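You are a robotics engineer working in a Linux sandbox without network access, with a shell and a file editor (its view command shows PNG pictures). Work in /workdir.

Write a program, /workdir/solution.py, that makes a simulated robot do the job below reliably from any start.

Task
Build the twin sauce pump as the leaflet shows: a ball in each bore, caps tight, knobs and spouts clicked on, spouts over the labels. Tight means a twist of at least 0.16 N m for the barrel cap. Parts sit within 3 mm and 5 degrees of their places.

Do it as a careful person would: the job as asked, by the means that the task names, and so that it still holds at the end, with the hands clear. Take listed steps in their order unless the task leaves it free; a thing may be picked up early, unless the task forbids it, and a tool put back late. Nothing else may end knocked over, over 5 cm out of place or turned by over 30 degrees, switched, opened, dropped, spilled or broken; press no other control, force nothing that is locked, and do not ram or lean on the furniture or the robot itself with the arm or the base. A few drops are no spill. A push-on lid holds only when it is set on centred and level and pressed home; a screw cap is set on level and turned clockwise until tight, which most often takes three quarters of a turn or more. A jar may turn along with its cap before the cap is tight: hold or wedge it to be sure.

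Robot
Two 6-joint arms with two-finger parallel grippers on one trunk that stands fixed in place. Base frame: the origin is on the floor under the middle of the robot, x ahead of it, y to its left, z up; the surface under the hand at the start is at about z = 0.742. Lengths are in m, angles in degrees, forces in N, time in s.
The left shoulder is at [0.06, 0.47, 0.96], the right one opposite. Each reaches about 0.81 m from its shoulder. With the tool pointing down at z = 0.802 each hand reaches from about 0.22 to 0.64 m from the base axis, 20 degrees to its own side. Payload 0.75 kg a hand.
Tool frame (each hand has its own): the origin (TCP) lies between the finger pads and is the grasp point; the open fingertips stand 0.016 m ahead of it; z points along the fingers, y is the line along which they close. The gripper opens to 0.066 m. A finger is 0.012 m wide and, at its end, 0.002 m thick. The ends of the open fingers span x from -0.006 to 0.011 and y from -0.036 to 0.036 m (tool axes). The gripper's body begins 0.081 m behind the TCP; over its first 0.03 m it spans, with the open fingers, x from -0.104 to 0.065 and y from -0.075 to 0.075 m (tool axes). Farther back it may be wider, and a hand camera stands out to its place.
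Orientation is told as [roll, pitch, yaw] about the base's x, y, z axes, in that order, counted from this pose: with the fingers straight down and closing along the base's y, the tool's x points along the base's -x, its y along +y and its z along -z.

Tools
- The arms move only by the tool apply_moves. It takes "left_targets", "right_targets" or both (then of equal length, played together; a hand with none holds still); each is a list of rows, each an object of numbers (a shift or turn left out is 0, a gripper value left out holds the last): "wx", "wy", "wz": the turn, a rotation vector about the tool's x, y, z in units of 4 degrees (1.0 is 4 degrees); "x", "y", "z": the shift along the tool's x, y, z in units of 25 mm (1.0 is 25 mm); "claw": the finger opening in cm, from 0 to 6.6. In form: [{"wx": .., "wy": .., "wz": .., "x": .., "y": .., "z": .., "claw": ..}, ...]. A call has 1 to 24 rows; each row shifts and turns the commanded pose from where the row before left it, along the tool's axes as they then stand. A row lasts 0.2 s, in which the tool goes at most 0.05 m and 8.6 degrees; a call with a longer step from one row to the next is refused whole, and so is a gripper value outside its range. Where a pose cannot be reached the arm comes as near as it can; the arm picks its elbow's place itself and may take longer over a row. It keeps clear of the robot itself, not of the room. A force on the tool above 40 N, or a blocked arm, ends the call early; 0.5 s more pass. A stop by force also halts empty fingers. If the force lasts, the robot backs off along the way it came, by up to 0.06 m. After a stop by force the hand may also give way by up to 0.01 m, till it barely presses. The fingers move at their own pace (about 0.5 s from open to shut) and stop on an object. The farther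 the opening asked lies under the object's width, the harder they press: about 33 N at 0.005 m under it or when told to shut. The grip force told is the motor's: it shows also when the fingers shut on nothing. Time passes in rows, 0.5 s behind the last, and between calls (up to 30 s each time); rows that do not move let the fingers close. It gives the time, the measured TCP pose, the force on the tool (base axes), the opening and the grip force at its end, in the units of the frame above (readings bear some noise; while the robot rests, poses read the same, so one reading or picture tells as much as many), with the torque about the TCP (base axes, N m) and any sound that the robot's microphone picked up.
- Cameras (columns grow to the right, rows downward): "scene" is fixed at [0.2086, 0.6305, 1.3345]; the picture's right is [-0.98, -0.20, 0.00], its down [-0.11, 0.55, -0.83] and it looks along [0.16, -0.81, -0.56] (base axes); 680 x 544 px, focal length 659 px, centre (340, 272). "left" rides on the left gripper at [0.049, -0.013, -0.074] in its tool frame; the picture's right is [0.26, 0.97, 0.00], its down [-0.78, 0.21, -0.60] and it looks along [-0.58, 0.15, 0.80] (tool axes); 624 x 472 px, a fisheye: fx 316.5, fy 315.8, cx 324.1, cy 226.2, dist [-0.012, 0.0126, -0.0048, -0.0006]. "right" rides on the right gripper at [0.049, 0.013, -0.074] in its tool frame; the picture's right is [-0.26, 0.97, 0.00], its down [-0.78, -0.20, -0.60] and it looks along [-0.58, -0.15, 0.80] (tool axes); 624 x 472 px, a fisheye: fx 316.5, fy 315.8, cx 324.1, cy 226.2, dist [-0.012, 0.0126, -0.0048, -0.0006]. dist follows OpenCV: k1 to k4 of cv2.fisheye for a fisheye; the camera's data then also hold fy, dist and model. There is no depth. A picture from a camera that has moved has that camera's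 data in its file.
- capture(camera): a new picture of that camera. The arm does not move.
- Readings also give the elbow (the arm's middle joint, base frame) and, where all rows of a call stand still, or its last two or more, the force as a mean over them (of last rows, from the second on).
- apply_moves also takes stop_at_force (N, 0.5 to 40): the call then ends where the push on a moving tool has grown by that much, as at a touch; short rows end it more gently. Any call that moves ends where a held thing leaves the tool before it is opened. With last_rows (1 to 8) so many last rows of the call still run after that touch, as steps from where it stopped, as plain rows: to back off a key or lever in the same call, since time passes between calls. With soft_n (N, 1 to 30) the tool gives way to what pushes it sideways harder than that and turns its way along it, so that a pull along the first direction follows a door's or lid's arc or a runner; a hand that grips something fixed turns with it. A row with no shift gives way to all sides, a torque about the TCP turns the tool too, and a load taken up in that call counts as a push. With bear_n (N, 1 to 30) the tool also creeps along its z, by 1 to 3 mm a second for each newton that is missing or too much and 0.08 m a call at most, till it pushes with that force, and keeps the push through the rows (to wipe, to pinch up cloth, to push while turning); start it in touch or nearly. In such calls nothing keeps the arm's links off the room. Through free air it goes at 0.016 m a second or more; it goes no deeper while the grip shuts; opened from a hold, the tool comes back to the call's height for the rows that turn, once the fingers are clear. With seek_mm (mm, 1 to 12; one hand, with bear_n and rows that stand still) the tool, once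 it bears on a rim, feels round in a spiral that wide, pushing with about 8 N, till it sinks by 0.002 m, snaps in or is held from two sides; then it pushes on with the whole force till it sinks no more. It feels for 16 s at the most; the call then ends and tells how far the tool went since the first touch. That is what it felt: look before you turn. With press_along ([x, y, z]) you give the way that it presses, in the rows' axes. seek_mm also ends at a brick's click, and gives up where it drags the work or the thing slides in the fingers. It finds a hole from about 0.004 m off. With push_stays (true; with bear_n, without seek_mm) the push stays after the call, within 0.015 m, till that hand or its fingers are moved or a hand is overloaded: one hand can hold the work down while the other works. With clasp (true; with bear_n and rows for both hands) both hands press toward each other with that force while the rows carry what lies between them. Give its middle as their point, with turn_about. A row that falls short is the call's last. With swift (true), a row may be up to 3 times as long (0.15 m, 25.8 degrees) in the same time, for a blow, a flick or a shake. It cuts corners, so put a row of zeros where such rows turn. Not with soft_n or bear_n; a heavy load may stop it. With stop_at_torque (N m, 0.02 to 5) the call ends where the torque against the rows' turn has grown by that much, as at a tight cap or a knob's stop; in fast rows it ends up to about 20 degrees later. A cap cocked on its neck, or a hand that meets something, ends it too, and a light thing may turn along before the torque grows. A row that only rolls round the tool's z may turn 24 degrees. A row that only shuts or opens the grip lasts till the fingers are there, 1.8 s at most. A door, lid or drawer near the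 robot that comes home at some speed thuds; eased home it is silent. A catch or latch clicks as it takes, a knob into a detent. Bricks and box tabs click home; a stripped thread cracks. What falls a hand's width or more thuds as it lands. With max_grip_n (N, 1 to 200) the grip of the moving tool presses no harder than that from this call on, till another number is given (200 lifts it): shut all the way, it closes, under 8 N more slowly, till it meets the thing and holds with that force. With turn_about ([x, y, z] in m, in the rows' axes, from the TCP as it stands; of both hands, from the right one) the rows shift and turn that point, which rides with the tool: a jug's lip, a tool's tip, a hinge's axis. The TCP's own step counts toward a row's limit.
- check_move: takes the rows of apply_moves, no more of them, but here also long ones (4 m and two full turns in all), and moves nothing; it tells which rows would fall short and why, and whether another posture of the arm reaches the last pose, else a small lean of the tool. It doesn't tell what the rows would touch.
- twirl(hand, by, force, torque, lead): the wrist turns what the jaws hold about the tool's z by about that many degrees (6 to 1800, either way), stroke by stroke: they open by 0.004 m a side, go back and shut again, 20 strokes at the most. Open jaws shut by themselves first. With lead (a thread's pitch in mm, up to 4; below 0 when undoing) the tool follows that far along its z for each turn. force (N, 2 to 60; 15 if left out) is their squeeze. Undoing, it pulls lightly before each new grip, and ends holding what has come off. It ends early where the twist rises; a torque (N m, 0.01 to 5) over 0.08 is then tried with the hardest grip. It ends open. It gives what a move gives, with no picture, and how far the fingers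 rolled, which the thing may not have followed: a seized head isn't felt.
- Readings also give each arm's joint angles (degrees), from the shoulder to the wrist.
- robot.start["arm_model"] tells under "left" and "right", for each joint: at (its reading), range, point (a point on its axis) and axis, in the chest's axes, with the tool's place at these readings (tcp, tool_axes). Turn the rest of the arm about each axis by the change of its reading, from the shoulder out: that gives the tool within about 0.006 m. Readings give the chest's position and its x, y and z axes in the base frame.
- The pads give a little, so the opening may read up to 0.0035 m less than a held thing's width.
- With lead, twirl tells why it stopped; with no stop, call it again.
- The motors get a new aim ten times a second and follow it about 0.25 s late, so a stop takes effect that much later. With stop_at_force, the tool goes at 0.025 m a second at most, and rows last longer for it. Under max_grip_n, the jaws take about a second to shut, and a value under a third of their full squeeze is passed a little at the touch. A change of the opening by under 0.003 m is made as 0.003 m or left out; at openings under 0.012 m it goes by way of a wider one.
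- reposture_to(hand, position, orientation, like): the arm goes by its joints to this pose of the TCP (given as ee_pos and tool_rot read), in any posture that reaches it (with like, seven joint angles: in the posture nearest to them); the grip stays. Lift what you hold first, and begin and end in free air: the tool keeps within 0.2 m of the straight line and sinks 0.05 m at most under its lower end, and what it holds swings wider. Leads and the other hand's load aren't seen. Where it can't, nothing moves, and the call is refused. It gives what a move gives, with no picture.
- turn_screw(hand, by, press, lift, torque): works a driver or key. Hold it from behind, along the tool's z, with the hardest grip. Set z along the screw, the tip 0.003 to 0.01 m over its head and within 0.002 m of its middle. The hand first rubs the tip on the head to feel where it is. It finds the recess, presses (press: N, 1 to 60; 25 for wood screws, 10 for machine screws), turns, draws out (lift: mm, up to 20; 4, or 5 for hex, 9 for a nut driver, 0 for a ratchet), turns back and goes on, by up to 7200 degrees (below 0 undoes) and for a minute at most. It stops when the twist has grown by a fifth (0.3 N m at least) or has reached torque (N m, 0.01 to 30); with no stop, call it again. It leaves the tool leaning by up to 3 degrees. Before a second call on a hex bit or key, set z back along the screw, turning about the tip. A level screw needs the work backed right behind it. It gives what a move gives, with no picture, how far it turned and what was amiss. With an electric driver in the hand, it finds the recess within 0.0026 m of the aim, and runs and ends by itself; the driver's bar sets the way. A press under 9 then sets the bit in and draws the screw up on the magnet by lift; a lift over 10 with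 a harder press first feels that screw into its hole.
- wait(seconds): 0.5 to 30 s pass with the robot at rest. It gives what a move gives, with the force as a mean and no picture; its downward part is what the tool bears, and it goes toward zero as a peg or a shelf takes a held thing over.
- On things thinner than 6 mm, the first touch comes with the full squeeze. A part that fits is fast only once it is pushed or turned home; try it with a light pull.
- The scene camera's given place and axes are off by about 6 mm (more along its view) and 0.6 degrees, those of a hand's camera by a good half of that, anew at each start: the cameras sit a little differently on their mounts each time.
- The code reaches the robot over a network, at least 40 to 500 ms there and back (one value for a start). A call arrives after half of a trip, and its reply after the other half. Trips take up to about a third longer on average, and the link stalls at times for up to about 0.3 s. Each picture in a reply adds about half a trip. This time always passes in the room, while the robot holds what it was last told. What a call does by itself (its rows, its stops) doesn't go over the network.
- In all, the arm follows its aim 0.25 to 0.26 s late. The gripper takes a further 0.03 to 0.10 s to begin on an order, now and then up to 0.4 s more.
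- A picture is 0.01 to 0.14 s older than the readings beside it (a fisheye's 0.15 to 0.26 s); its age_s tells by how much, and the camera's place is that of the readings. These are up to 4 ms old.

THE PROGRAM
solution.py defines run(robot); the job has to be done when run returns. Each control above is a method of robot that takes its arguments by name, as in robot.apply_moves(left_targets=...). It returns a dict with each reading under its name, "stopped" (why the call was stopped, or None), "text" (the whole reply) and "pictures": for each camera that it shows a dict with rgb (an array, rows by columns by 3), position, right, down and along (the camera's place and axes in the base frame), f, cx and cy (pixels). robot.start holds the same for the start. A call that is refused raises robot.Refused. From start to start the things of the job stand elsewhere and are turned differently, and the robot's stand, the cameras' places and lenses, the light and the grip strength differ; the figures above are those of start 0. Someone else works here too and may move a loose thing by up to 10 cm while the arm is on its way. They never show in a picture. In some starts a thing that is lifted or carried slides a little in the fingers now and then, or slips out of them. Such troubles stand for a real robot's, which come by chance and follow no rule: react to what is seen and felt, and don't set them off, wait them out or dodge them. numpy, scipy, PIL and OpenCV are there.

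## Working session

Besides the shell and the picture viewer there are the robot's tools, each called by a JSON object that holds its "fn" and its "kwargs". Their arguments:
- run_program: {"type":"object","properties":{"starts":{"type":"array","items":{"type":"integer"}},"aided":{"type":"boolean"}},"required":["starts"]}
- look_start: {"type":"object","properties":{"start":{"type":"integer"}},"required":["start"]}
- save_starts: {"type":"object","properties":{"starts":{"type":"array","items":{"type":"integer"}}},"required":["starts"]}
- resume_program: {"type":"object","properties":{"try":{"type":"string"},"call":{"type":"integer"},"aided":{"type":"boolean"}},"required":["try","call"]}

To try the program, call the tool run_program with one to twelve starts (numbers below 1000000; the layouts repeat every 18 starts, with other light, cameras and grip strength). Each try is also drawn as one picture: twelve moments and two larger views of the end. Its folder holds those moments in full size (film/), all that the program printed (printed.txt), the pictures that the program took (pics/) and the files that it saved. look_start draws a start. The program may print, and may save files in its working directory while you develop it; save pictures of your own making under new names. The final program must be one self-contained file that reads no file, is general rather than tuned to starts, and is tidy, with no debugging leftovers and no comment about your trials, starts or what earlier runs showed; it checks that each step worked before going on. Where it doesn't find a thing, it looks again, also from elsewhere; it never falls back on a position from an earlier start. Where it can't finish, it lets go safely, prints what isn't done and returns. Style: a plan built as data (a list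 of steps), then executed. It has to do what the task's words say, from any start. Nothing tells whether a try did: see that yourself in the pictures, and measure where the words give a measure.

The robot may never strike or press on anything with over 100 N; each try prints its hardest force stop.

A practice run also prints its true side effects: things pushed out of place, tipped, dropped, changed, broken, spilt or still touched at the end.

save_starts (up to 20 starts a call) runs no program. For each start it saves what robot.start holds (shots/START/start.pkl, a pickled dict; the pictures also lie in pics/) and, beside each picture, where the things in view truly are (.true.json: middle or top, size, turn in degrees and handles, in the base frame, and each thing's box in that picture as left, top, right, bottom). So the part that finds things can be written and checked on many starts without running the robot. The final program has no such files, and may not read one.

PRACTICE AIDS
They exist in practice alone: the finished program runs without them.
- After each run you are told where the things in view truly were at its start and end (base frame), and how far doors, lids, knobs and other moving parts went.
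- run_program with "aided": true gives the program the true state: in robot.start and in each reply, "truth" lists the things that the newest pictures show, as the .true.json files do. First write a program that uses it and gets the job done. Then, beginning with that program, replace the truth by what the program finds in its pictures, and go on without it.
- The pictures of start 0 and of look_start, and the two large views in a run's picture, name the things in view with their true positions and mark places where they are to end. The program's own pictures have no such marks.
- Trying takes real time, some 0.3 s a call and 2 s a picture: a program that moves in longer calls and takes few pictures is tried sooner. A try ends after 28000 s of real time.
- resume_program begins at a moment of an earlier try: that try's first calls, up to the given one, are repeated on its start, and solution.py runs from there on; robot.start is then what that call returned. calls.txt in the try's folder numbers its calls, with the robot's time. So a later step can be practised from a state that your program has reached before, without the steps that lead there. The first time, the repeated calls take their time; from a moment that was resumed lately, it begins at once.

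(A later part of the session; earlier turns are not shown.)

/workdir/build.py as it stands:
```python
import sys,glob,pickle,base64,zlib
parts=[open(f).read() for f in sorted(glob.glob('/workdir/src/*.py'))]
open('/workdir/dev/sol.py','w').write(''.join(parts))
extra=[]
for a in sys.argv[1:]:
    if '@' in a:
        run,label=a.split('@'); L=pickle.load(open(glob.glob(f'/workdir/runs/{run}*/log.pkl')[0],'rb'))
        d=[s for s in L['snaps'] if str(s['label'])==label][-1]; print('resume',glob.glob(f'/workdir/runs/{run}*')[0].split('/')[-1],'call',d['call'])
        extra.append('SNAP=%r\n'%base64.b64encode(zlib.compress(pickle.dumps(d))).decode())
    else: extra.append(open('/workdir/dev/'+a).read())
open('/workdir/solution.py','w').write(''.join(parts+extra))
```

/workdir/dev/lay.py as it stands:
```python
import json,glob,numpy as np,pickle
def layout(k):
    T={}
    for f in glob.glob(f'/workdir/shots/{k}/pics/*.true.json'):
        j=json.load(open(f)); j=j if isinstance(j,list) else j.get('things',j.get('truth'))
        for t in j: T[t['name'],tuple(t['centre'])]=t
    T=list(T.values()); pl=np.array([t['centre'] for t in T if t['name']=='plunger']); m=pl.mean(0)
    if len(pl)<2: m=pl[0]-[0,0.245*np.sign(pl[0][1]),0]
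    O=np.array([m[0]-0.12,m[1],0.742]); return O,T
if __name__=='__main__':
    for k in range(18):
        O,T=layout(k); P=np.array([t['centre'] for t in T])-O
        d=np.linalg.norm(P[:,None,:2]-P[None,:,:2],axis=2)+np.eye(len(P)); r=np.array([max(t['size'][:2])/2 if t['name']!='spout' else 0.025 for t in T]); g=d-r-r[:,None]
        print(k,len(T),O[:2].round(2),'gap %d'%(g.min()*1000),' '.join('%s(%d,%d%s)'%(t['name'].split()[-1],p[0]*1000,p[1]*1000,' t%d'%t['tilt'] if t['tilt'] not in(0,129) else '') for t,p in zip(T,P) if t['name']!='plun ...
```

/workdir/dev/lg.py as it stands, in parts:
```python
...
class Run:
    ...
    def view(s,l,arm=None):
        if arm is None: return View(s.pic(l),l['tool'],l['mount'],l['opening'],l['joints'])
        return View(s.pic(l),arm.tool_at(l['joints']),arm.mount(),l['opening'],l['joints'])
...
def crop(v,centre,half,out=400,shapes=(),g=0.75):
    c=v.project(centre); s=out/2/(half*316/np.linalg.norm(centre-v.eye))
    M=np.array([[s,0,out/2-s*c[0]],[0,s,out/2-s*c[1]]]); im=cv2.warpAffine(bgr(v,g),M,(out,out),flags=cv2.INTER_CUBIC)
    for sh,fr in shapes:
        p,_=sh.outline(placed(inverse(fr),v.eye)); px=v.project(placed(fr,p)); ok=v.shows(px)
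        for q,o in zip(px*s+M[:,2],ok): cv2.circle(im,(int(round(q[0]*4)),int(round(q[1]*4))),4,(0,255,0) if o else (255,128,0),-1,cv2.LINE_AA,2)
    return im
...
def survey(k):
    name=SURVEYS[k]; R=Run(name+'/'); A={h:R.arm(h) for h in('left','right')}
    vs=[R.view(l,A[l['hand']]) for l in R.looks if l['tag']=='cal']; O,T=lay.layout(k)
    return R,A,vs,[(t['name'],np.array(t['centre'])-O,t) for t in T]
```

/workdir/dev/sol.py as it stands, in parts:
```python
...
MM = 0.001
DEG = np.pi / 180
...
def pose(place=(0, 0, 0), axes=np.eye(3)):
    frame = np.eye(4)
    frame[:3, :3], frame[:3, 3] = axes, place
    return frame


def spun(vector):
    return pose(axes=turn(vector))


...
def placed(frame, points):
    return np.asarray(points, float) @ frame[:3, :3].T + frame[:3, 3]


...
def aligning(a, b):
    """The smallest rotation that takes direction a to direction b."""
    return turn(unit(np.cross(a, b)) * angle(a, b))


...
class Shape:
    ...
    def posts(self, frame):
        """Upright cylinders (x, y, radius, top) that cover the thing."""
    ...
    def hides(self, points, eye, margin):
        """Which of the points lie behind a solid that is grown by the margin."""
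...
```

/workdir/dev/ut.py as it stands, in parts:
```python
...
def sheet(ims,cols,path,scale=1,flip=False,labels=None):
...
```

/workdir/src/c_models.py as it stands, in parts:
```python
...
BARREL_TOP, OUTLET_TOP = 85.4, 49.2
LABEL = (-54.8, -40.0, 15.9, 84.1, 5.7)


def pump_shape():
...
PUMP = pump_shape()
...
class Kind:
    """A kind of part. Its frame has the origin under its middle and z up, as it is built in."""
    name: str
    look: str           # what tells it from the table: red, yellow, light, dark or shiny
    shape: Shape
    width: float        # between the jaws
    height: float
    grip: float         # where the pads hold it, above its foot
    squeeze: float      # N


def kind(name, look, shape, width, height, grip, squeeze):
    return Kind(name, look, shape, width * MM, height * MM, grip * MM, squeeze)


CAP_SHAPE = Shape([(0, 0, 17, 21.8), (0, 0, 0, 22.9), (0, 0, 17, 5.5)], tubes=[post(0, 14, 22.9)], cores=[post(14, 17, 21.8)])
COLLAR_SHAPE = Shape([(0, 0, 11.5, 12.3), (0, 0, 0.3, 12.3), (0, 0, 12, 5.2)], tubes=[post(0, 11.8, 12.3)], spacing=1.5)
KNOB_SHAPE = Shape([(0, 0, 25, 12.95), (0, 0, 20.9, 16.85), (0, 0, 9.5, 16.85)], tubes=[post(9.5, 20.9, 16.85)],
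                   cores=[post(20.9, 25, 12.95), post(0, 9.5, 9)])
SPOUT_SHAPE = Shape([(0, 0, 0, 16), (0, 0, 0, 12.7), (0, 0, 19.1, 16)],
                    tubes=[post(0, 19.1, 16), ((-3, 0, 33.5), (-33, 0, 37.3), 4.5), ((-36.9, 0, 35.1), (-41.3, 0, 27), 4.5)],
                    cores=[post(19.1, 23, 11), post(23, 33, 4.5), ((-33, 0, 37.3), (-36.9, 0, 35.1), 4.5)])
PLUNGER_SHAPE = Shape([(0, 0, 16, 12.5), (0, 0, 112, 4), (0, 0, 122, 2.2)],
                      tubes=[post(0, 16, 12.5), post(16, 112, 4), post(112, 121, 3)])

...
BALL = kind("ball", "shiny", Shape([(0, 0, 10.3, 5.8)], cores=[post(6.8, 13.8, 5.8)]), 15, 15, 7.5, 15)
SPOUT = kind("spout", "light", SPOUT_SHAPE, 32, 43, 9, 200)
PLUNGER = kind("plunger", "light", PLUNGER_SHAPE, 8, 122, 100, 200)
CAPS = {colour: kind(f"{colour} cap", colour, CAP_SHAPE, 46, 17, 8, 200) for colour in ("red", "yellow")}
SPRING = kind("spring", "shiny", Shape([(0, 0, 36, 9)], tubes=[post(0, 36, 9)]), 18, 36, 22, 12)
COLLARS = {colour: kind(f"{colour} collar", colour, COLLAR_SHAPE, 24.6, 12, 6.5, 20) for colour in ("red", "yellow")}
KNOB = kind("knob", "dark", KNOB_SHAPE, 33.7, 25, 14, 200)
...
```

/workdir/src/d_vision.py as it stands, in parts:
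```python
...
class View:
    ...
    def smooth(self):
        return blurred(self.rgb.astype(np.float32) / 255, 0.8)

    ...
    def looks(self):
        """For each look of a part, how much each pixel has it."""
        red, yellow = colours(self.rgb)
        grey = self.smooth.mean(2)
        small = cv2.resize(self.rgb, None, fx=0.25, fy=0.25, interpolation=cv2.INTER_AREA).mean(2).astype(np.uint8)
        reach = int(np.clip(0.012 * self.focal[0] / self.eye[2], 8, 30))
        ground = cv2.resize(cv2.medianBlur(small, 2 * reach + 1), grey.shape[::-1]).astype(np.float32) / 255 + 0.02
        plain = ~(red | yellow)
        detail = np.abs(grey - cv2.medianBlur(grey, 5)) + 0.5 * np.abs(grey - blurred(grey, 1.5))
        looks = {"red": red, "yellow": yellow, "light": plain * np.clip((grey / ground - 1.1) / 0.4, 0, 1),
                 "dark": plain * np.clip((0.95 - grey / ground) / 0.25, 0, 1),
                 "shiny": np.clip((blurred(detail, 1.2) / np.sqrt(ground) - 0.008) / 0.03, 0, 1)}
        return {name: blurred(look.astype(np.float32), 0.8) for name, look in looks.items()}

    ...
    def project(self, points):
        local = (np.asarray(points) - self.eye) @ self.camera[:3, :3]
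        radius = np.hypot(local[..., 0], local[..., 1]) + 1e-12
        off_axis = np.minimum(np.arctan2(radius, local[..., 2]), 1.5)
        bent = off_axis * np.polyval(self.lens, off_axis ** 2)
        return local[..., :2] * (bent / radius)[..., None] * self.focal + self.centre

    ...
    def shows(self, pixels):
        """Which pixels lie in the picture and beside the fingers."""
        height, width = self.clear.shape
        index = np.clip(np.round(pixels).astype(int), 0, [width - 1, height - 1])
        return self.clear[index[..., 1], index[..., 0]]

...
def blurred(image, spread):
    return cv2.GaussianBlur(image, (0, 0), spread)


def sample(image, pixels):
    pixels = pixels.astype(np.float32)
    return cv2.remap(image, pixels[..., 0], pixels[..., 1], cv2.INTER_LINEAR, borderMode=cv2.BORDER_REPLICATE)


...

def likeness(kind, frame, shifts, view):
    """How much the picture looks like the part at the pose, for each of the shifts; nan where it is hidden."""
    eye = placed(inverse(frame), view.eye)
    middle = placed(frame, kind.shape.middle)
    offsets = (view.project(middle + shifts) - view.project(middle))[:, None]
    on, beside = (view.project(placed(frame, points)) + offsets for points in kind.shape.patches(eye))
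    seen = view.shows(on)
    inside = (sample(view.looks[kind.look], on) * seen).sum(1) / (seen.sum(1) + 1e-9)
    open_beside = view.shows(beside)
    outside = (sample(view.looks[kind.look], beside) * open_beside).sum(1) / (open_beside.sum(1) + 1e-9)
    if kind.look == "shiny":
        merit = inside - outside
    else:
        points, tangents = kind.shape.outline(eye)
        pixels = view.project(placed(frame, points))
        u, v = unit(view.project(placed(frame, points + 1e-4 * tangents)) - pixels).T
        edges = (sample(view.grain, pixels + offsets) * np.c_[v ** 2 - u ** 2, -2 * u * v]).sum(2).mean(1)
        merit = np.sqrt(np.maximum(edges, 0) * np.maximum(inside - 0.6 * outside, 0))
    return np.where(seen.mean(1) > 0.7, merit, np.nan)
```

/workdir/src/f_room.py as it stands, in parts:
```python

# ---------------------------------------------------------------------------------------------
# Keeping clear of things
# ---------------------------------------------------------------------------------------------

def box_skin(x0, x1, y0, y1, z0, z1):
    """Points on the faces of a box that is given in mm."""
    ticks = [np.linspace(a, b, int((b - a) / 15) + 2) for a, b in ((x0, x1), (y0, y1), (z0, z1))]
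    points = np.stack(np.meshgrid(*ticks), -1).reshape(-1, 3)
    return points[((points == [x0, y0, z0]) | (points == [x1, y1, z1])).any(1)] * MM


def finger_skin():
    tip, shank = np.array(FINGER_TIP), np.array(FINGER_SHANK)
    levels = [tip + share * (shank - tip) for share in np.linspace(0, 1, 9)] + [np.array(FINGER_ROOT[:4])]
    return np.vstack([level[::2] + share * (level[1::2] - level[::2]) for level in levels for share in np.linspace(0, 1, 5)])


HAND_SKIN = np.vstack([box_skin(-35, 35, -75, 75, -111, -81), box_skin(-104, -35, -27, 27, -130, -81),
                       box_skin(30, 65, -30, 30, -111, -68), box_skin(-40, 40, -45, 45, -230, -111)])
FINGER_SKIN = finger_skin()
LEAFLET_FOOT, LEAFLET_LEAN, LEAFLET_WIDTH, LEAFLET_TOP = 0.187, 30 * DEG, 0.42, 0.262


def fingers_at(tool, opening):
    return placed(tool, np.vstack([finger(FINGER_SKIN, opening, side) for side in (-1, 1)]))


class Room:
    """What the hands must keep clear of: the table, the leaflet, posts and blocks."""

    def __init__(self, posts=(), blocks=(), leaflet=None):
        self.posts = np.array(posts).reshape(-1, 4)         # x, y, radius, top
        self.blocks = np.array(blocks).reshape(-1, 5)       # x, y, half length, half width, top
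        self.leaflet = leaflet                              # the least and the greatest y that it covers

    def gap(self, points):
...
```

View /workdir/tmp/a.png

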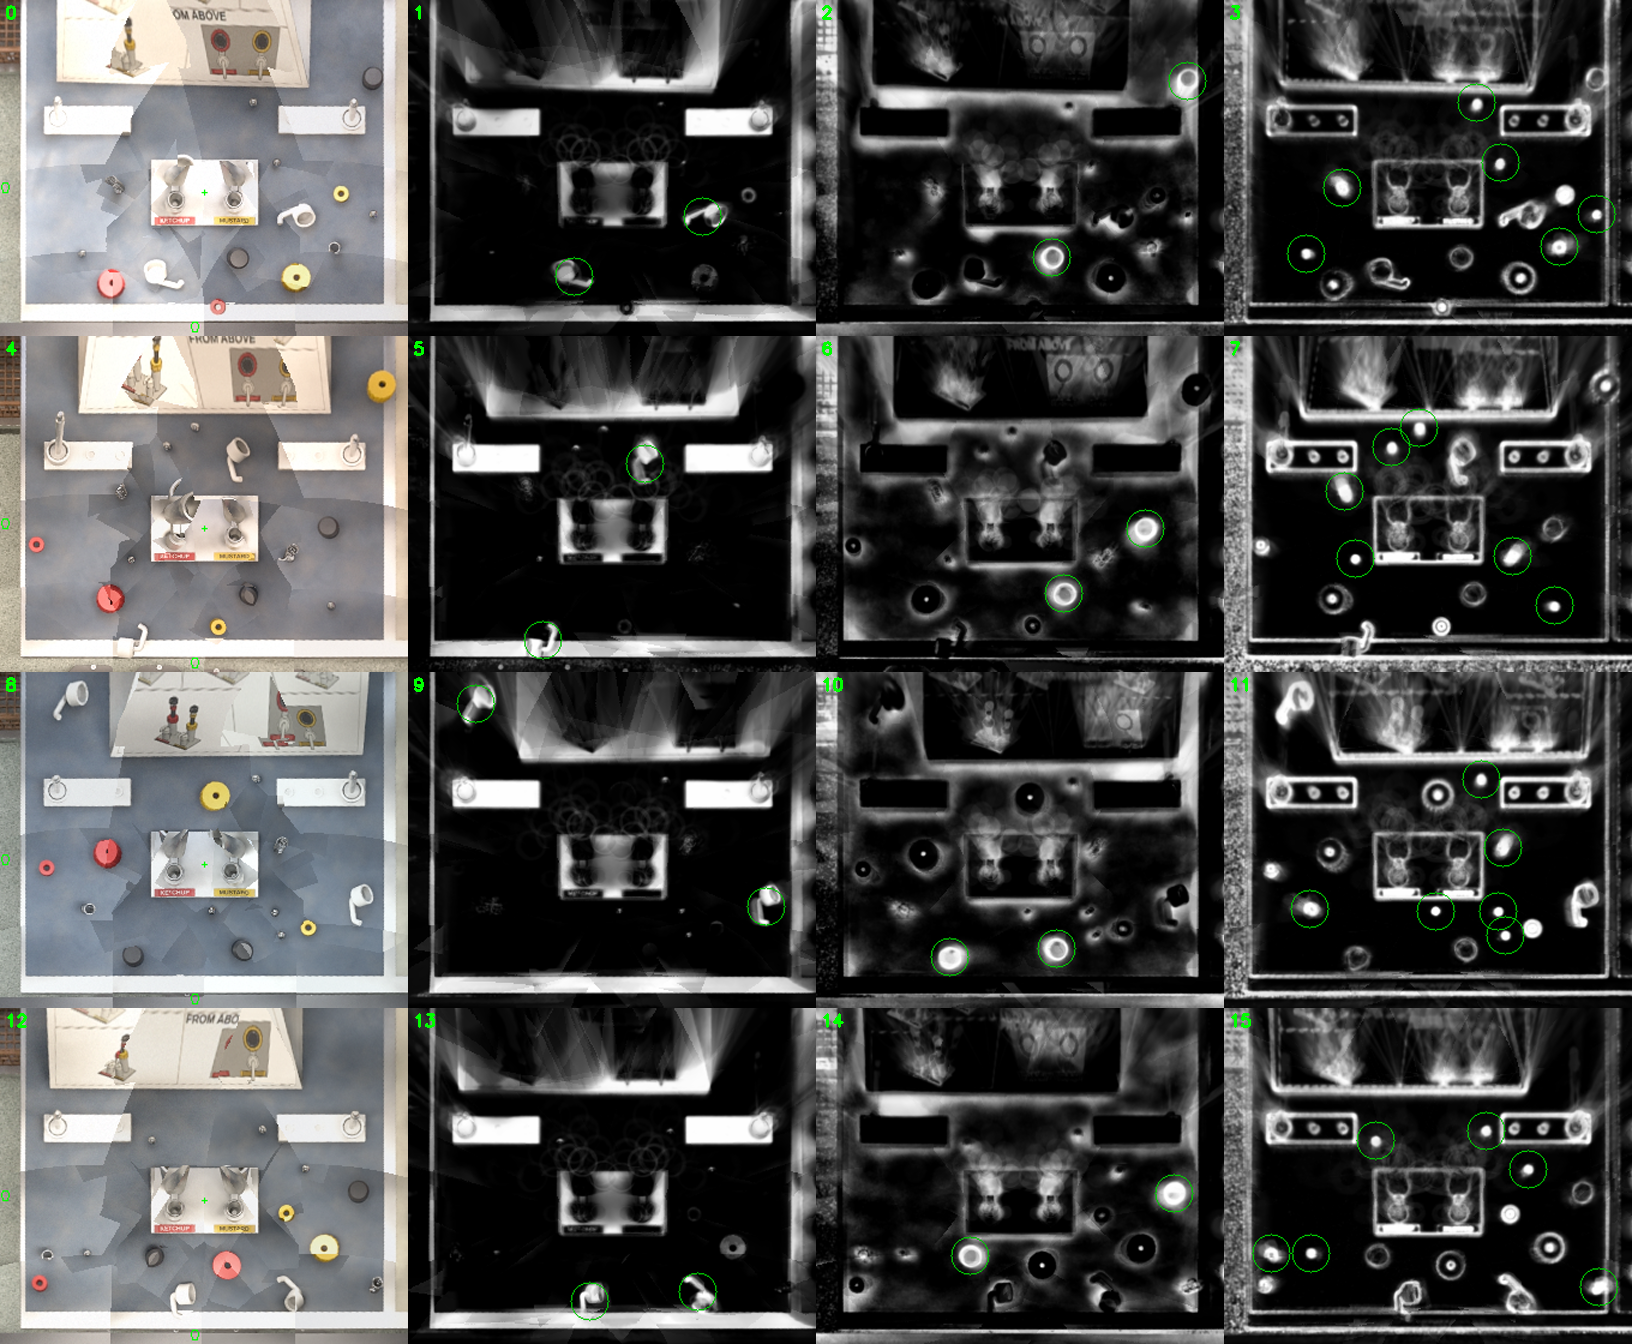

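```bash
cd /workdir && python3 - <<'E'
s=open('src/c_models.py').read()
s=s.replace('''    squeeze: float      # N

''','''    squeeze: float      # N
    ups: tuple          # the directions in its frame that may point up where it lies

    @cached_property
    def rests(self):
        """The poses in which it may lie, with its middle over the origin."""
        poses = []
        for up in self.ups:
            axes = aligning(np.array(up, float), Z)
            skin = self.shape.skin @ axes.T
            rest = pose(-np.r_[(axes @ self.shape.middle)[:2], skin[:, 2].min()], axes)
            alike = self is not SPOUT and not any(up[:2])
            poses += [spun(heading * Z) @ rest for heading in ([0] if alike else np.arange(0, 360, 15) * DEG)]
        return poses

''')
s=s.replace('''def kind(name, look, shape, width, height, grip, squeeze):
    return Kind(name, look, shape, width * MM, height * MM, grip * MM, squeeze)''','''def kind(name, look, shape, width, height, grip, squeeze, lying=()):
    return Kind(name, look, shape, width * MM, height * MM, grip * MM, squeeze, ((0, 0, 1), *lying))''')
s=s.replace('SPOUT_SHAPE, 32, 43, 9, 200)','SPOUT_SHAPE, 32, 43, 11, 200, [(-0.1, 0.77, -0.63), (-0.1, -0.77, -0.63)])').replace('PLUNGER_SHAPE, 8, 122, 100, 200','PLUNGER_SHAPE, 8, 122, 78, 200')
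open('src/c_models.py','w').write(s)
s=open('src/d_vision.py').read()
i=s.index('\n\ndef likeness'); lk=s[i:]; open('src/d_vision.py','w').write(s[:i].rstrip('\n')+'\n')
open('src/d_z_search.py','w').write('''

# ---------------------------------------------------------------------------------------------
# Searching the table
# ---------------------------------------------------------------------------------------------

CELL = 2 * MM
GRID = np.stack(np.meshgrid(np.arange(-0.24, 0.33, CELL), np.arange(-0.35, 0.35, CELL), [0], indexing="ij"), -1)[:, :, 0]


def worth(view, points):
    """How well a view shows these points: the closer and steeper, the better."""
    distance = np.linalg.norm(view.eye - points, axis=-1)
    return view.shows(view.project(points)) * (view.eye[2] - points[..., 2]) ** 2 / distance ** 5


def plan_view(views, look, height):
    """A map of the table that tells how much the views agree on a look at this height."""
    points = GRID + height * Z
    weights = [worth(view, points) for view in views]
    total = sum(weight * sample(view.looks[look], view.project(points)) for view, weight in zip(views, weights))
    return (total / (sum(weights) + 1e-9)).astype(np.float32)


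def likely_places(kind, views, free, count):
    """The places within the free cells where something of the kind's look and size stands out."""
    evidence = plan_view(views, kind.look, min(0.7 * kind.height, 14 * MM))
    evidence -= np.maximum(np.median(evidence, 0, keepdims=True), np.median(evidence, 1, keepdims=True))
    evidence = np.maximum(evidence, 0) * free
    radius = kind.width / 2 / CELL
    inner, outer = blurred(evidence, radius / 2), blurred(evidence, radius * 1.3)
    merit = (inner - outer) * free
    peaks = (merit == cv2.dilate(merit, np.ones((2 * int(radius) + 3,) * 2))) & (merit > 0.02)
    return GRID[peaks][np.argsort(-merit[peaks])[:count]]
'''+lk.replace('\n\ndef likeness','\n\ndef likeness',1)+'''

def locate(kind, guesses, views, reach, spacing):
    """The pose that looks most like the part, within a level reach of one of the guesses, and its likeness."""
    ticks = np.arange(-round(reach / spacing), round(reach / spacing) + 1) * spacing
    shifts = np.stack(np.meshgrid(ticks, ticks, [0]), -1).reshape(-1, 3)
    best = (0.0, guesses[0])
    for guess in guesses:
        merits = np.array([likeness(kind, guess, shifts, view) for view in views])
        merit = np.nansum(merits, 0) / np.maximum(np.isfinite(merits).sum(0), 0.7 * len(views))
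        if merit.max() > best[0]:
            best = (merit.max(), pose(shifts[merit.argmax()]) @ guess)
    return best


def find_leaflet(views):
    """The least and the greatest y of the leaflet, by the step in brightness along its foot."""
    ys = np.arange(-0.33, 0.33, CELL)
    rows = [np.stack([np.full_like(ys, x), ys, np.full_like(ys, z)], 1)
            for x, z in ((LEAFLET_FOOT + 7 * MM, 6 * MM), (LEAFLET_FOOT + 10 * MM, 11 * MM))]
    points = np.stack(rows)
    weights = [worth(view, points) for view in views]
    total = sum(weight * sample(view.smooth, view.project(points)).mean(2) for view, weight in zip(views, weights))
    grey = (total / (sum(weights) + 1e-9)).mean(0)
    rise = np.convolve(grey, [1] * 6 + [-1] * 6, "same")
    span = round(LEAFLET_WIDTH / CELL)
    first = 6 + np.argmax((rise[:-span] - rise[span:])[6:-6])
    return ys[first] - CELL / 2, ys[first + span] - CELL / 2
''')
s=open('src/f_room.py').read()
s=s.replace("LEAFLET_FOOT, LEAFLET_LEAN, LEAFLET_WIDTH, LEAFLET_TOP = 0.187, 30 * DEG, 0.42, 0.262\n",""); open('src/f_room.py','w').write(s)
s=open('src/c_models.py').read()
s=s.replace("LABEL = (-54.8, -40.0, 15.9, 84.1, 5.7)\n","LABEL = (-54.8, -40.0, 15.9, 84.1, 5.7)\nLEAFLET_FOOT, LEAFLET_LEAN, LEAFLET_WIDTH, LEAFLET_TOP = 0.187, 30 * DEG, 0.42, 0.262\n"); open('src/c_models.py','w').write(s)
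E
python3 build.py hook.py x3.py; cd dev; cat > t34.py <<'E'
from lg import *
import sys
ORDER=[*CAPS.values(),*COLLARS.values(),KNOB,SPOUT,SPRING,BALL]; N={'ball':4,'spring':2,'knob':2,'spout':2}
for k in map(int,sys.argv[1:]):
    R,A,vs,T=survey(k); t0=time.time(); lf=find_leaflet(vs); print('START',k,'leaflet',np.array(lf)/MM)
    x,y=GRID[...,0],GRID[...,1]
    free=(x>-0.215)&(np.abs(y)<0.322)&~((np.abs(x)<0.06)&(np.abs(y)<0.095))&~((np.abs(x-0.121)<0.028)&(np.abs(np.abs(y)-0.196)<0.078))&~((x>0.183)&(y>lf[0]-0.006)&(y<lf[1]+0.006))
    for kd in ORDER:
        n=N.get(kd.name,1); res=[]
        for p in likely_places(kd,vs,free,n+3):
            c=p+kd.shape.middle[2]*Z; best=sorted(vs,key=lambda v:-worth(v,c)*(not PUMP.hides(c[None],v.eye,3*MM)[0]))[:4]
            m,F=locate(kd,[pose(p)@r for r in kd.rests],best,*((18*MM,3*MM) if kd is SPOUT else (6*MM,1*MM))); c=placed(F,kd.shape.middle)
            tt=min(T,key=lambda t:np.linalg.norm((t[1]-c)[:2])); d=np.linalg.norm((tt[1]-c)[:2])/MM
            res.append((m,F,'%.2f:%s'%(m,('%.1f'%d if tt[0].split()[-1]==kd.name.split()[-1] else tt[0].split()[-1]) if d<15 else '(%d,%d)'%(c[0]/MM,c[1]/MM))))
        res.sort(key=lambda r:-r[0]); print('  ',kd.name,' '.join(r[2] for r in res[:n]),'|',' '.join(r[2] for r in res[n:n+2]),end=';')
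        for m,F,_ in res[:n]:
            for px,py,r,top in kd.shape.posts(F): free&=np.hypot(x-px,y-py)>r+5*MM
    print(' t=%.0f'%(time.time()-t0))
E
(python3 t34.py 0 1 2 3 4 5 6 7 > /tmp/a.txt & python3 t34.py 8 9 12 13 14 15 16 > /tmp/b.txt; wait; cat /tmp/a.txt /tmp/b.txt | sed 's/  */ /g; s/red /r/g; s/yellow /y/g; s/ |;/;/g')
```

```text
START 0 leaflet [-211. 209.]
 rcap 1.00:1.0 | 0.29:collar; ycap 0.99:0.0 | 0.25:collar; rcollar 0.92:1.0 | 0.03:(87,27) 0.00:(140,38); ycollar 0.82:1.0 | 0.04:(-22,-279) 0.03:(-39,-235); knob 0.66:1.0 0.45:8.0 | 0.31:spout 0.22:ball; spout 0.65:3.0 0.64:0.0 | 0.64:2.2 0.63:1.4; spring 0.84:0.0 0.48:2.0 | 0.40:ball 0.36:ball; ball 0.84:4.1 0.81:2.8 0.76:2.8 0.68:4.0 | 0.39:(152,253) 0.20:(148,-239); t=10
START 1 leaflet [-211. 209.]
 rcap 0.81:1.0 | 0.30:collar; ycap 0.73:3.2 | 0.28:collar; rcollar 0.84:1.0 | 0.08:(-55,232) 0.03:(-65,188); ycollar 0.93:0.0 | 0.08:(228,-304) 0.03:(198,-265); knob 0.63:2.2 0.38:10.0 | 0.16:(-72,55) 0.16:(-172,-280); spout 0.75:1.4 0.73:1.0 | 0.45:7.2 0.28:(69,-314); spring 0.90:0.0 0.66:1.0 | 0.46:ball 0.39:ball; ball 0.77:1.0 0.75:3.0 0.72:3.0 0.43:3.0 | 0.30:(237,-283) 0.23:spring; t=10
START 2 leaflet [-215. 205.]
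 rcap 0.82:1.4 | 0.34:collar 0.11:(186,-73); ycap 0.20:collar | 0.17:(-89,192) 0.13:(186,-137); rcollar 0.90:1.0 | 0.13:(186,-80) 0.09:(188,231); ycollar 0.13:cap | 0.11:(181,-143) 0.11:cap; knob 0.41:14.6 0.33:spout | 0.28:12.6 0.28:(165,222); spout 0.63:1.4 0.61:2.0 | 0.31:(-68,199) 0.31:(173,-39); spring 0.87:1.0 0.44:ball | 0.36:ball 0.30:(171,-76); ball 0.77:2.0 0.74:2.2 0.54:(-95,189) 0.47:spring | 0.21:(182,-135) 0.19:(170,80); t=9
START 3 leaflet [-231. 189.]
 rcap 0.93:0.0 | 0.29:collar; ycap 0.22:collar | 0.21:6.7; rcollar 0.97:0.0 | 0.05:(104,36) 0.00:(150,54); ycollar 0.14:cap | 0.14:cap; knob 0.42:9.4 0.40:(-24,-147) | 0.22:spring 0.22:ball; spout 0.65:3.6 0.55:2.2 | 0.51:1.0 0.44:cap; spring 0.88:1.0 0.87:0.0 | 0.40:ball 0.34:ball; ball 0.73:2.2 0.61:3.2 0.60:3.0 0.54:0.0 | 0.40:(-147,-317) 0.36:(8,-143); t=9
START 4 leaflet [-175. 245.]
 rcap 0.83:1.4 | 0.21:collar; ycap 0.84:1.0 | 0.25:collar; rcollar 0.76:1.0 | 0.04:(-157,178) 0.01:(-148,124); ycollar 0.86:1.4 | 0.02:(-142,-127) 0.00:(-153,-177); knob 0.48:5.4 0.40:7.8 | 0.29:spout 0.18:(-66,65); spout 0.61:2.0 0.61:0.0 | 0.42:(-196,-77) 0.37:8.1; spring 0.91:1.4 0.83:0.0 | 0.43:ball 0.38:ball; ball 0.85:3.2 0.76:2.2 0.76:3.2 0.71:2.2 | 0.32:(154,246) 0.21:(25,156); t=9
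START 5 leaflet [-211. 209.]
 rcap 0.97:1.0 | 0.27:collar; ycap 0.98:1.0 | 0.27:collar; rcollar 0.97:1.0 | 0.03:(124,84) 0.02:(172,85); ycollar 0.91:0.0 | 0.04:(-173,-181) 0.01:(-155,-137); knob 0.48:7.3 0.31:(204,318) | 0.22:7.6 0.14:spring; spout 0.74:1.0 0.59:1.0 | 0.29:(-89,-314) 0.29:(4,-310); spring 0.48:1.4 0.44:ball | 0.41:ball 0.40:ball; ball 0.78:3.6 0.66:3.2 0.63:2.0 0.46:spring | 0.30:(-130,28) 0.26:(-117,-317); t=9
START 6 leaflet [-211. 209.]
 rcap 1.03:1.0 | 0.29:collar; ycap 1.01:1.4 | 0.27:collar; rcollar 0.87:0.0 | ; ycollar 0.96:0.0 | 0.06:(124,-34) 0.03:(82,-27); knob 0.73:0.0 0.29:(-171,272) | 0.19:(-125,-163) 0.16:spring; spout 0.82:1.0 0.74:1.0 | 0.34:(-50,-311) 0.32:(0,-314); spring 0.90:0.0 0.82:1.0 | 0.45:ball 0.39:ball; ball 0.77:2.2 0.75:3.2 0.61:4.5 0.40:2.8 | 0.28:(151,250) 0.27:(-25,165); t=9
START 7 leaflet [-211. 209.]
 rcap 0.98:1.0 | 0.34:collar; ycap 0.95:1.4 | 0.30:collar; rcollar 0.94:0.0 | 0.01:(-112,127) 0.00:(-111,186); ycollar 0.97:0.0 | 0.13:(214,-279) 0.07:(258,-299); knob 0.65:4.5 0.39:7.0 | 0.25:(-170,272) 0.18:ball; spout 0.59:(136,-40) 0.36:1.4 | 0.29:(-84,-310) 0.28:(-4,-310); spring 0.91:1.0 0.45:ball | 0.38:ball 0.38:ball; ball 0.80:2.8 0.79:2.0 0.74:3.0 0.49:spring | 0.37:spring 0.27:(152,-252); t=9
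START 8 leaflet [-211. 209.]
 rcap 0.88:1.4 | 0.29:collar; ycap 0.47:1.0 | 0.25:collar; rcollar 0.88:0.0 | 0.08:(-45,244) 0.04:(-61,204); ycollar 0.88:0.0 | ; knob 0.74:0.0 0.46:7.3 | 0.29:ball 0.26:(201,318); spout 0.72:2.2 0.70:1.0 | 0.66:2.2 0.53:5.0; spring 0.82:1.0 0.75:0.0 | 0.45:ball 0.44:ball; ball 0.78:3.0 0.75:2.2 0.73:2.2 0.42:3.0 | 0.27:(-97,-267) 0.19:(151,244); t=10
START 9 leaflet [-167. 253.]
 rcap 0.95:1.0 | 0.28:collar; ycap 1.01:0.0 | 0.26:collar; rcollar 0.95:0.0 | 0.02:(142,59) 0.00:(94,36); ycollar 0.93:0.0 | 0.00:(-109,148) 0.00:(-109,90); knob 0.51:6.7 0.50:5.4 | 0.28:(215,318) 0.27:spout; spout 0.78:0.0 0.76:1.0 | 0.74:1.0 0.72:1.4; spring 0.49:ball 0.44:(-92,213) | 0.42:ball 0.39:ball; ball 0.76:1.0 0.74:4.1 0.48:spring 0.46:3.2 | 0.43:spring 0.37:(-131,218); t=10
START 12 leaflet [-243. 177.]
 rcap 0.89:1.0 | 0.29:collar; ycap 0.27:13.4 | 0.23:collar; rcollar 0.97:1.0 | 0.06:(-163,-37); ycollar 0.90:0.0 | 0.11:(-95,-247) 0.10:(-117,-261); knob 0.77:1.4 0.42:10.0 | 0.26:(-110,149) 0.19:(-72,-46); spout 0.83:1.0 0.76:1.4 | 0.51:cap 0.36:(36,-318); spring 0.82:1.4 0.48:ball | 0.41:ball 0.39:ball; ball 0.82:1.0 0.81:3.0 0.79:1.0 0.46:(45,-315) | 0.42:spring 0.33:(-128,-259); t=9
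START 13 leaflet [-211. 209.]
 rcap 0.97:0.0 | 0.27:collar; ycap 0.90:1.4 | 0.26:collar; rcollar 0.96:1.0 | 0.03:(87,14) 0.00:(142,10); ycollar 0.90:1.0 | 0.04:(4,-173) 0.03:(30,-207); knob 0.70:0.0 0.52:3.0 | 0.31:(-155,7) 0.26:(227,316); spout 0.83:1.0 0.46:(-108,4) | 0.28:(80,-309) 0.25:(-20,-310); spring 0.63:1.0 0.47:ball | 0.41:ball 0.35:ball; ball 0.85:3.2 0.74:0.0 0.71:2.8 0.54:(-163,26) | 0.44:spring 0.22:(196,-293); t=9
START 14 leaflet [-263. 157.]
 rcap 0.96:2.2 | 0.28:collar; ycap 0.97:1.0 | 0.27:collar; rcollar 0.92:1.0 | 0.00:(40,182) 0.00:(0,140); ycollar 0.92:0.0 | 0.02:(134,-22) 0.02:(90,-6); knob 0.73:0.0 0.43:6.7 | 0.31:spout 0.28:(238,314); spout 0.72:1.0 0.71:2.2 | 0.69:1.0 0.55:4.1; spring 0.80:1.0 0.44:ball | 0.43:(-95,-252) 0.34:ball; ball 0.79:2.2 0.79:3.0 0.61:1.0 0.57:(-95,-259) | 0.51:spring 0.35:(-59,-243); t=9
START 15 leaflet [-211. 209.]
 rcap 0.94:1.0 | 0.27:collar; ycap 0.85:1.4 | 0.22:collar; rcollar 0.93:0.0 | 0.09:(10,-145) 0.04:(46,-167); ycollar 0.85:1.0 | 0.08:(-179,-23); knob 0.52:4.5 0.50:5.8 | 0.24:(-170,272) 0.22:(214,318); spout 0.70:1.0 0.61:1.4 | 0.41:2.8 0.33:(-3,-310); spring 0.68:1.4 0.45:ball | 0.44:ball 0.35:ball; ball 0.85:1.4 0.73:2.2 0.72:2.8 0.47:spring | 0.32:(153,56) 0.27:(153,-239); t=9
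START 16 leaflet [-161. 259.]
 rcap 1.00:0.0 | 0.29:collar; ycap 0.77:0.0 | 0.22:collar; rcollar 0.92:0.0 | ; ycollar 0.88:0.0 | 0.06:(-85,-177) 0.00:(-65,-230); knob 0.76:1.4 0.57:3.0 | 0.31:(158,224) 0.27:(-153,-124); spout 0.67:1.0 0.44:13.0 | 0.42:5.0 0.25:(-2,-325); spring 0.70:1.0 0.68:1.0 | 0.46:ball 0.38:ball; ball 0.80:3.2 0.78:4.0 0.77:2.2 0.76:3.2 | 0.25:(148,-252) 0.24:spout; t=9
```

```bash
cd /workdir/dev && cat > t35.py <<'E'
from lg import *
ims=[];lab=[]
for k in (2,3,12,6,5):
    R,A,vs,T=survey(k)
    for n,c,t in T:
        if 'cap' in n or 'knob' in n:
            best=sorted(vs,key=lambda v:-worth(v,c))[:3]
            for v in best[::2]:
                ims.append(crop(v,c,0.04,160,g=1)); px=v.project(c+[0.008,0.008,0.009]).astype(int); lab.append('%d,%d,%d'%tuple(v.rgb[px[1],px[0]]))
ut.sheet(ims,8,'/workdir/tmp/a.png',1,False,lab)
E
python3 t35.py
```

```text
(no output)
```

View /workdir/tmp/a.png

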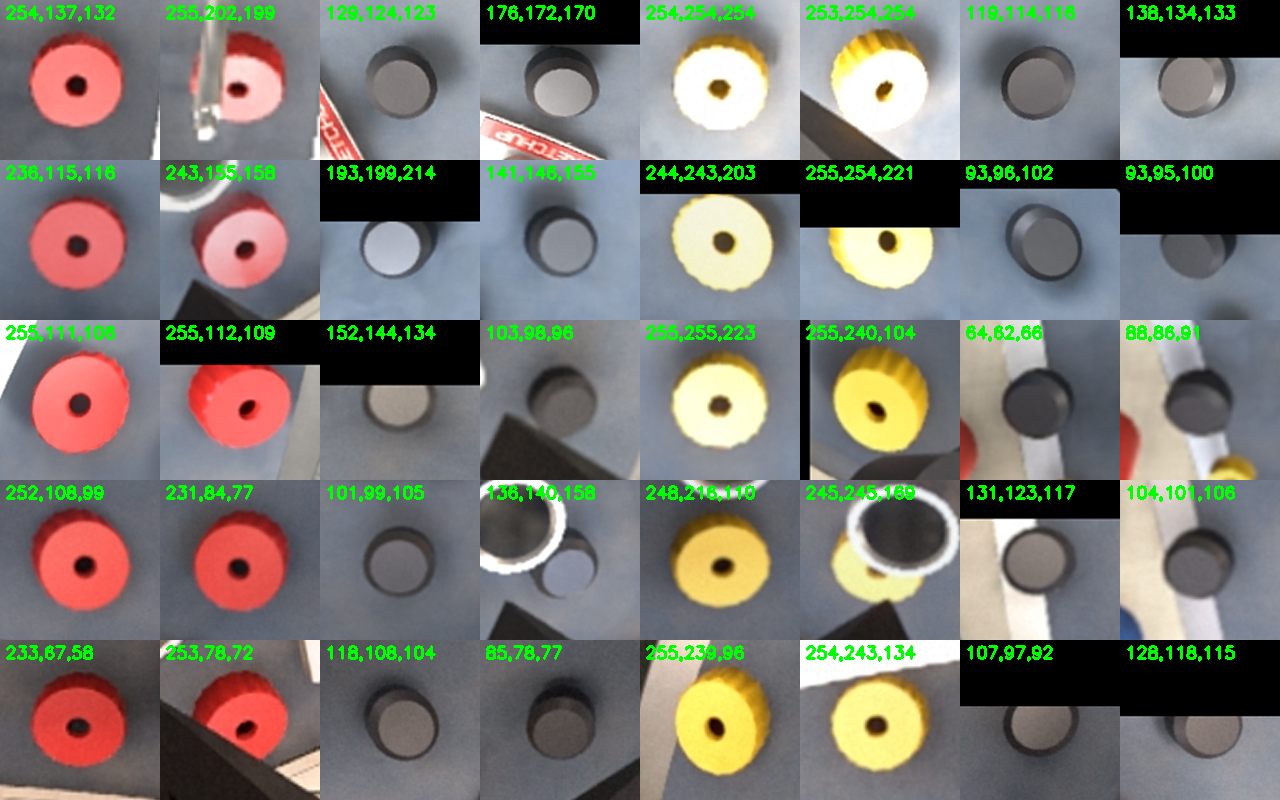

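```bash
cd /workdir && python3 - <<'E'
s=open('src/d_vision.py').read()
s=s.replace('''        plain = ~(red | yellow)
''','''        plain = ~(red | yellow)
        glare = self.smooth[..., :2].min(2) > 0.92
        pale = np.clip(0.35 + 4 * (self.smooth[..., 1] - self.smooth[..., 2]), 0, 1)
''').replace('''looks = {"red": red, "yellow": yellow, "light"''','''looks = {"red": red, "yellow": np.maximum(yellow, glare * pale),
                 "light"''')
open('src/d_vision.py','w').write(s)
s=open('src/d_z_search.py').read()
a=s.index('def worth'); b=s.index('def likeness')
s=s[:a]+'''def worth(view, points):
    """How well a view shows these points: the closer and steeper, the better."""
    distance = np.linalg.norm(view.eye - points, axis=-1)
    return view.shows(view.project(points)) * (view.eye[2] - points[..., 2]) ** 2 / distance ** 3


def best_views(views, place, span, count):
    """The views that show all of a thing best."""
    points = place + span * np.array([X, -X, Y, -Y, 0 * Z])
    merits = [worth(view, points).min() * ~PUMP.hides(points, view.eye, 0).any() for view in views]
    return [views[k] for k in np.argsort(merits)[::-1][:count] if merits[k] > 0] or views[-1:]


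def plan_view(views, look, height):
    """A map of the table that tells how much the views agree on a look at this height."""
    points = GRID + height * Z
    weights = [worth(view, points) for view in views]
    total = sum(weight * sample(view.looks[look], view.project(points)) for view, weight in zip(views, weights))
    return (total / (sum(weights) + 1e-9)).astype(np.float32)


def likely_places(kind, views, free, count):
    """The places within the free cells where something of the kind's look and size stands out."""
    evidence = plan_view(views, kind.look, min(0.7 * kind.height, 17 * MM))
    evidence -= np.maximum(np.median(evidence, 0, keepdims=True), np.median(evidence, 1, keepdims=True))
    evidence = np.maximum(evidence, 0) * free
    radius = int(kind.width / 2 / CELL) + 1
    distance = np.hypot(*np.mgrid[-radius - 4:radius + 5, -radius - 4:radius + 5])
    inner, outer = distance < radius, (distance > radius + 1) & (distance < radius + 4.5)
    merit = blurred(cv2.filter2D(evidence, -1, inner / inner.sum() - outer / outer.sum()), 1) * free
    peaks = (merit == cv2.dilate(merit, np.uint8(distance < radius + 3))) & (merit > 0.02)
    return GRID[peaks][np.argsort(-merit[peaks])[:count]]


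'''+s[b:].lstrip('\n')
open('src/d_z_search.py','w').write(s)
s=open('dev/t34.py').read()
s=s.replace("best=sorted(vs,key=lambda v:-worth(v,c)*(not PUMP.hides(c[None],v.eye,3*MM)[0]))[:4]","best=best_views(vs,c,0.7*kd.shape.span,4 if kd is SPOUT else 7)").replace("(6*MM,1*MM)","(8*MM,1*MM)").replace("(18*MM,3*MM)","(21*MM,3*MM)")
s=s.replace("res.sort(key=lambda r:-r[0]);","res.sort(key=lambda r:-r[0]); res=[r for i,r in enumerate(res) if all(np.linalg.norm(placed(r[1],kd.shape.middle)-placed(q[1],kd.shape.middle))>kd.shape.span*1.2 for q in res[:i])];").replace("res[n:n+2]","res[n:n+1]").replace(" print('START',k,'leaflet',np.array(lf)/MM)"," print(k,end='')")
open('dev/t34.py','w').write(s)
E
python3 build.py hook.py x3.py; cd dev; cat > r34.sh <<'E'
(python3 t34.py 0 1 2 3 4 5 6 7 > /tmp/a.txt & python3 t34.py 8 9 12 13 14 15 16 > /tmp/b.txt; wait; cat /tmp/a.txt /tmp/b.txt | sed 's/  */ /g; s/red /r/g; s/yellow /y/g; s/ |;/;/g; s/0\././g')
E
sh r34.sh
```

```text
0 rcap .96:.0 | .28:collar; ycap .95:.0 | .27:collar; rcollar .90:1.0 | .09:(92,36); ycollar .90:1.0 | .26:(-27,-277); knob .74:1.0 .63:.0 | .27:spout; spout .62:1.0 .62:1.0 | .26:(79,-312); spring .84:.0 .48:1.0 | .39:ball; ball .77:3.0 .75:2.2 .71:2.8 .64:3.2 | .20:(-162,-171); t=11
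1 rcap .89:1.0 | .31:collar; ycap .83:1.4 | .25:collar; rcollar .84:1.0 | .25:(-57,228); ycollar .84:.0 | .22:(228,-301); knob .70:1.0 .64:.0 | .12:(-171,-280); spout .80:.0 .70:.0 | .29:(69,-312); spring .85:1.0 .62:1.0 | .38:ball; ball .77:2.0 .72:2.0 .71:3.2 .42:3.0 | .36:(-118,-227); t=10
2 rcap .80:1.4 | .30:collar; ycap .72:.0 | .24:collar; rcollar .82:.0 | .20:(218,268); ycollar .83:.0 | .19:(-198,270); knob .37:6.7 .30:spout | .29:7.1; spout .61:.0 .56:3.6 | .30:(152,-130); spring .87:.0 .69:1.4 | .41:ball; ball .73:1.4 .70:2.2 .66:2.0 .38:(169,-214) | .27:(168,-85); t=10
3 rcap .92:.0 | .26:collar; ycap .81:1.0 | .24:collar; rcollar .90:.0 | .22:(106,38); ycollar .75:1.0 | .11:(51,-284); knob .47:7.2 .35:1.4 | .25:spout; spout .67:3.6 .54:1.4 | .41:(-122,-318); spring .86:.0 .83:1.0 | .37:ball; ball .74:3.2 .59:3.0 .54:3.2 .53:1.4 | .41:(-147,-317); t=10
4 rcap .88:1.0 | .25:collar; ycap .96:.0 | .24:(-132,78); rcollar .79:1.0 | .23:(-157,174); ycollar .83:1.4 | .13:(-199,259); knob .54:1.4 .54:.0 | .32:(-55,-145); spout .66:1.4 .49:1.0 | .31:(195,-162); spring .84:1.0 .84:.0 | .38:ball; ball .81:3.2 .76:2.8 .76:3.0 .64:2.2 | .24:(156,244); t=10
5 rcap .97:.0 | .26:collar; ycap .98:1.4 | .26:collar; rcollar .96:1.4 | .22:(168,83); ycollar .91:.0 | .16:(-179,43); knob .64:1.0 .57:1.0 | .20:spring; spout .72:2.0 .50:.0 | .30:(-89,-313); spring .86:.0 .45:4.2 | .40:ball; ball .78:3.6 .74:3.2 .65:1.4 .60:4.0 | .22:spring; t=10
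6 rcap 1.02:1.0 | .29:collar; ycap .98:1.0 | .27:collar; rcollar .95:.0 | ; ycollar .91:.0 | .18:spout; knob .69:1.0 .66:1.0 | .17:(-171,271); spout .80:1.0 .75:1.4 | .32:(0,-314); spring .85:.0 .71:.0 | .40:ball; ball .77:2.2 .73:3.2 .58:4.5 .37:2.2 | .24:(-22,170); t=10
7 rcap .99:1.0 | .28:collar; ycap .86:1.4 | .29:collar; rcollar .90:.0 | .21:(-115,176); ycollar .95:.0 | .30:(254,-299); knob .69:1.4 .58:.0 | .24:(200,-227); spout .77:1.0 .47:.0 | .29:(-83,-310); spring .85:1.0 .74:1.0 | .40:ball; ball .76:2.8 .76:2.2 .75:4.0 .64:3.0 | .24:(148,266); t=10
8 rcap .88:1.4 | .29:collar; ycap .99:1.0 | .26:collar; rcollar .90:1.0 | .25:(-51,242); ycollar .87:.0 | .19:spout; knob .70:.0 .69:1.0 | .24:ball; spout .70:2.0 .69:3.0 | .29:(8,-319); spring .78:1.0 .58:.0 | .41:ball; ball .73:3.0 .71:2.8 .69:2.2 .45:2.2 | .22:(148,-264); t=11
9 rcap .99:1.0 | .26:collar; ycap 1.00:.0 | .26:collar; rcollar .93:1.0 | .19:(104,44); ycollar .92:.0 | .15:(-122,243); knob .70:1.0 .67:.0 | .26:(208,316); spout .81:.0 .74:1.0 | .19:(233,255); spring .60:1.4 .53:2.2 | .37:ball; ball .74:1.4 .71:4.5 .67:1.4 .43:4.5 | .23:spring; t=10
12 rcap .91:.0 | .30:collar; ycap .96:1.0 | .24:(-162,-319); rcollar .93:1.0 | ; ycollar .85:.0 | .18:spout; knob .60:1.4 .35:9.4 | .28:(-110,150); spout .76:2.2 .73:1.4 | .41:(77,-326); spring .86:.0 .68:1.0 | .45:ball; ball .81:3.0 .77:2.0 .75:1.0 .51:2.8 | .29:(47,-316); t=10
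13 rcap .98:.0 | .27:collar; ycap .99:.0 | .20:collar; rcollar .95:1.0 | .03:(134,7); ycollar .83:1.0 | .27:(12,-173); knob .73:1.0 .67:.0 | .19:(-157,11); spout .82:1.0 .70:2.8 | .28:(81,-309); spring .57:4.1 .55:1.0 | .43:ball; ball .82:3.2 .75:1.4 .63:2.8 .53:2.2 | .43:spring; t=10
14 rcap .98:1.4 | .27:collar; ycap .97:1.0 | .26:collar; rcollar .88:1.0 | .19:(28,178); ycollar .92:.0 | .13:(-46,-272); knob .72:.0 .64:.0 | .29:(182,-279); spout .71:1.0 .71:2.2 | .32:(188,146); spring .84:.0 .83:1.0 | .44:ball; ball .84:1.0 .75:4.0 .75:1.4 .73:2.2 | .33:(240,246); t=10
15 rcap .98:.0 | .27:collar; ycap .93:1.4 | .18:collar; rcollar .91:.0 | .24:(44,-165); ycollar .83:1.0 | .17:(-200,18); knob .59:1.0 .52:1.4 | .22:(107,80); spout .71:2.0 .55:.0 | .33:(-2,-310); spring .85:1.0 .66:1.0 | .46:ball; ball .80:1.0 .74:2.2 .73:2.8 .73:1.4 | .22:(152,56); t=10
16 rcap 1.00:.0 | .28:collar; ycap .95:1.0 | .25:collar; rcollar .88:.0 | ; ycollar .92:1.0 | .16:(-199,-49); knob .72:.0 .67:1.4 | .33:(157,225); spout .64:1.0 .49:3.2 | .26:(-4,-326); spring .75:1.4 .63:1.0 | .36:ball; ball .77:4.1 .76:4.0 .72:3.0 .71:2.8 | .34:(-184,-175); t=10
```

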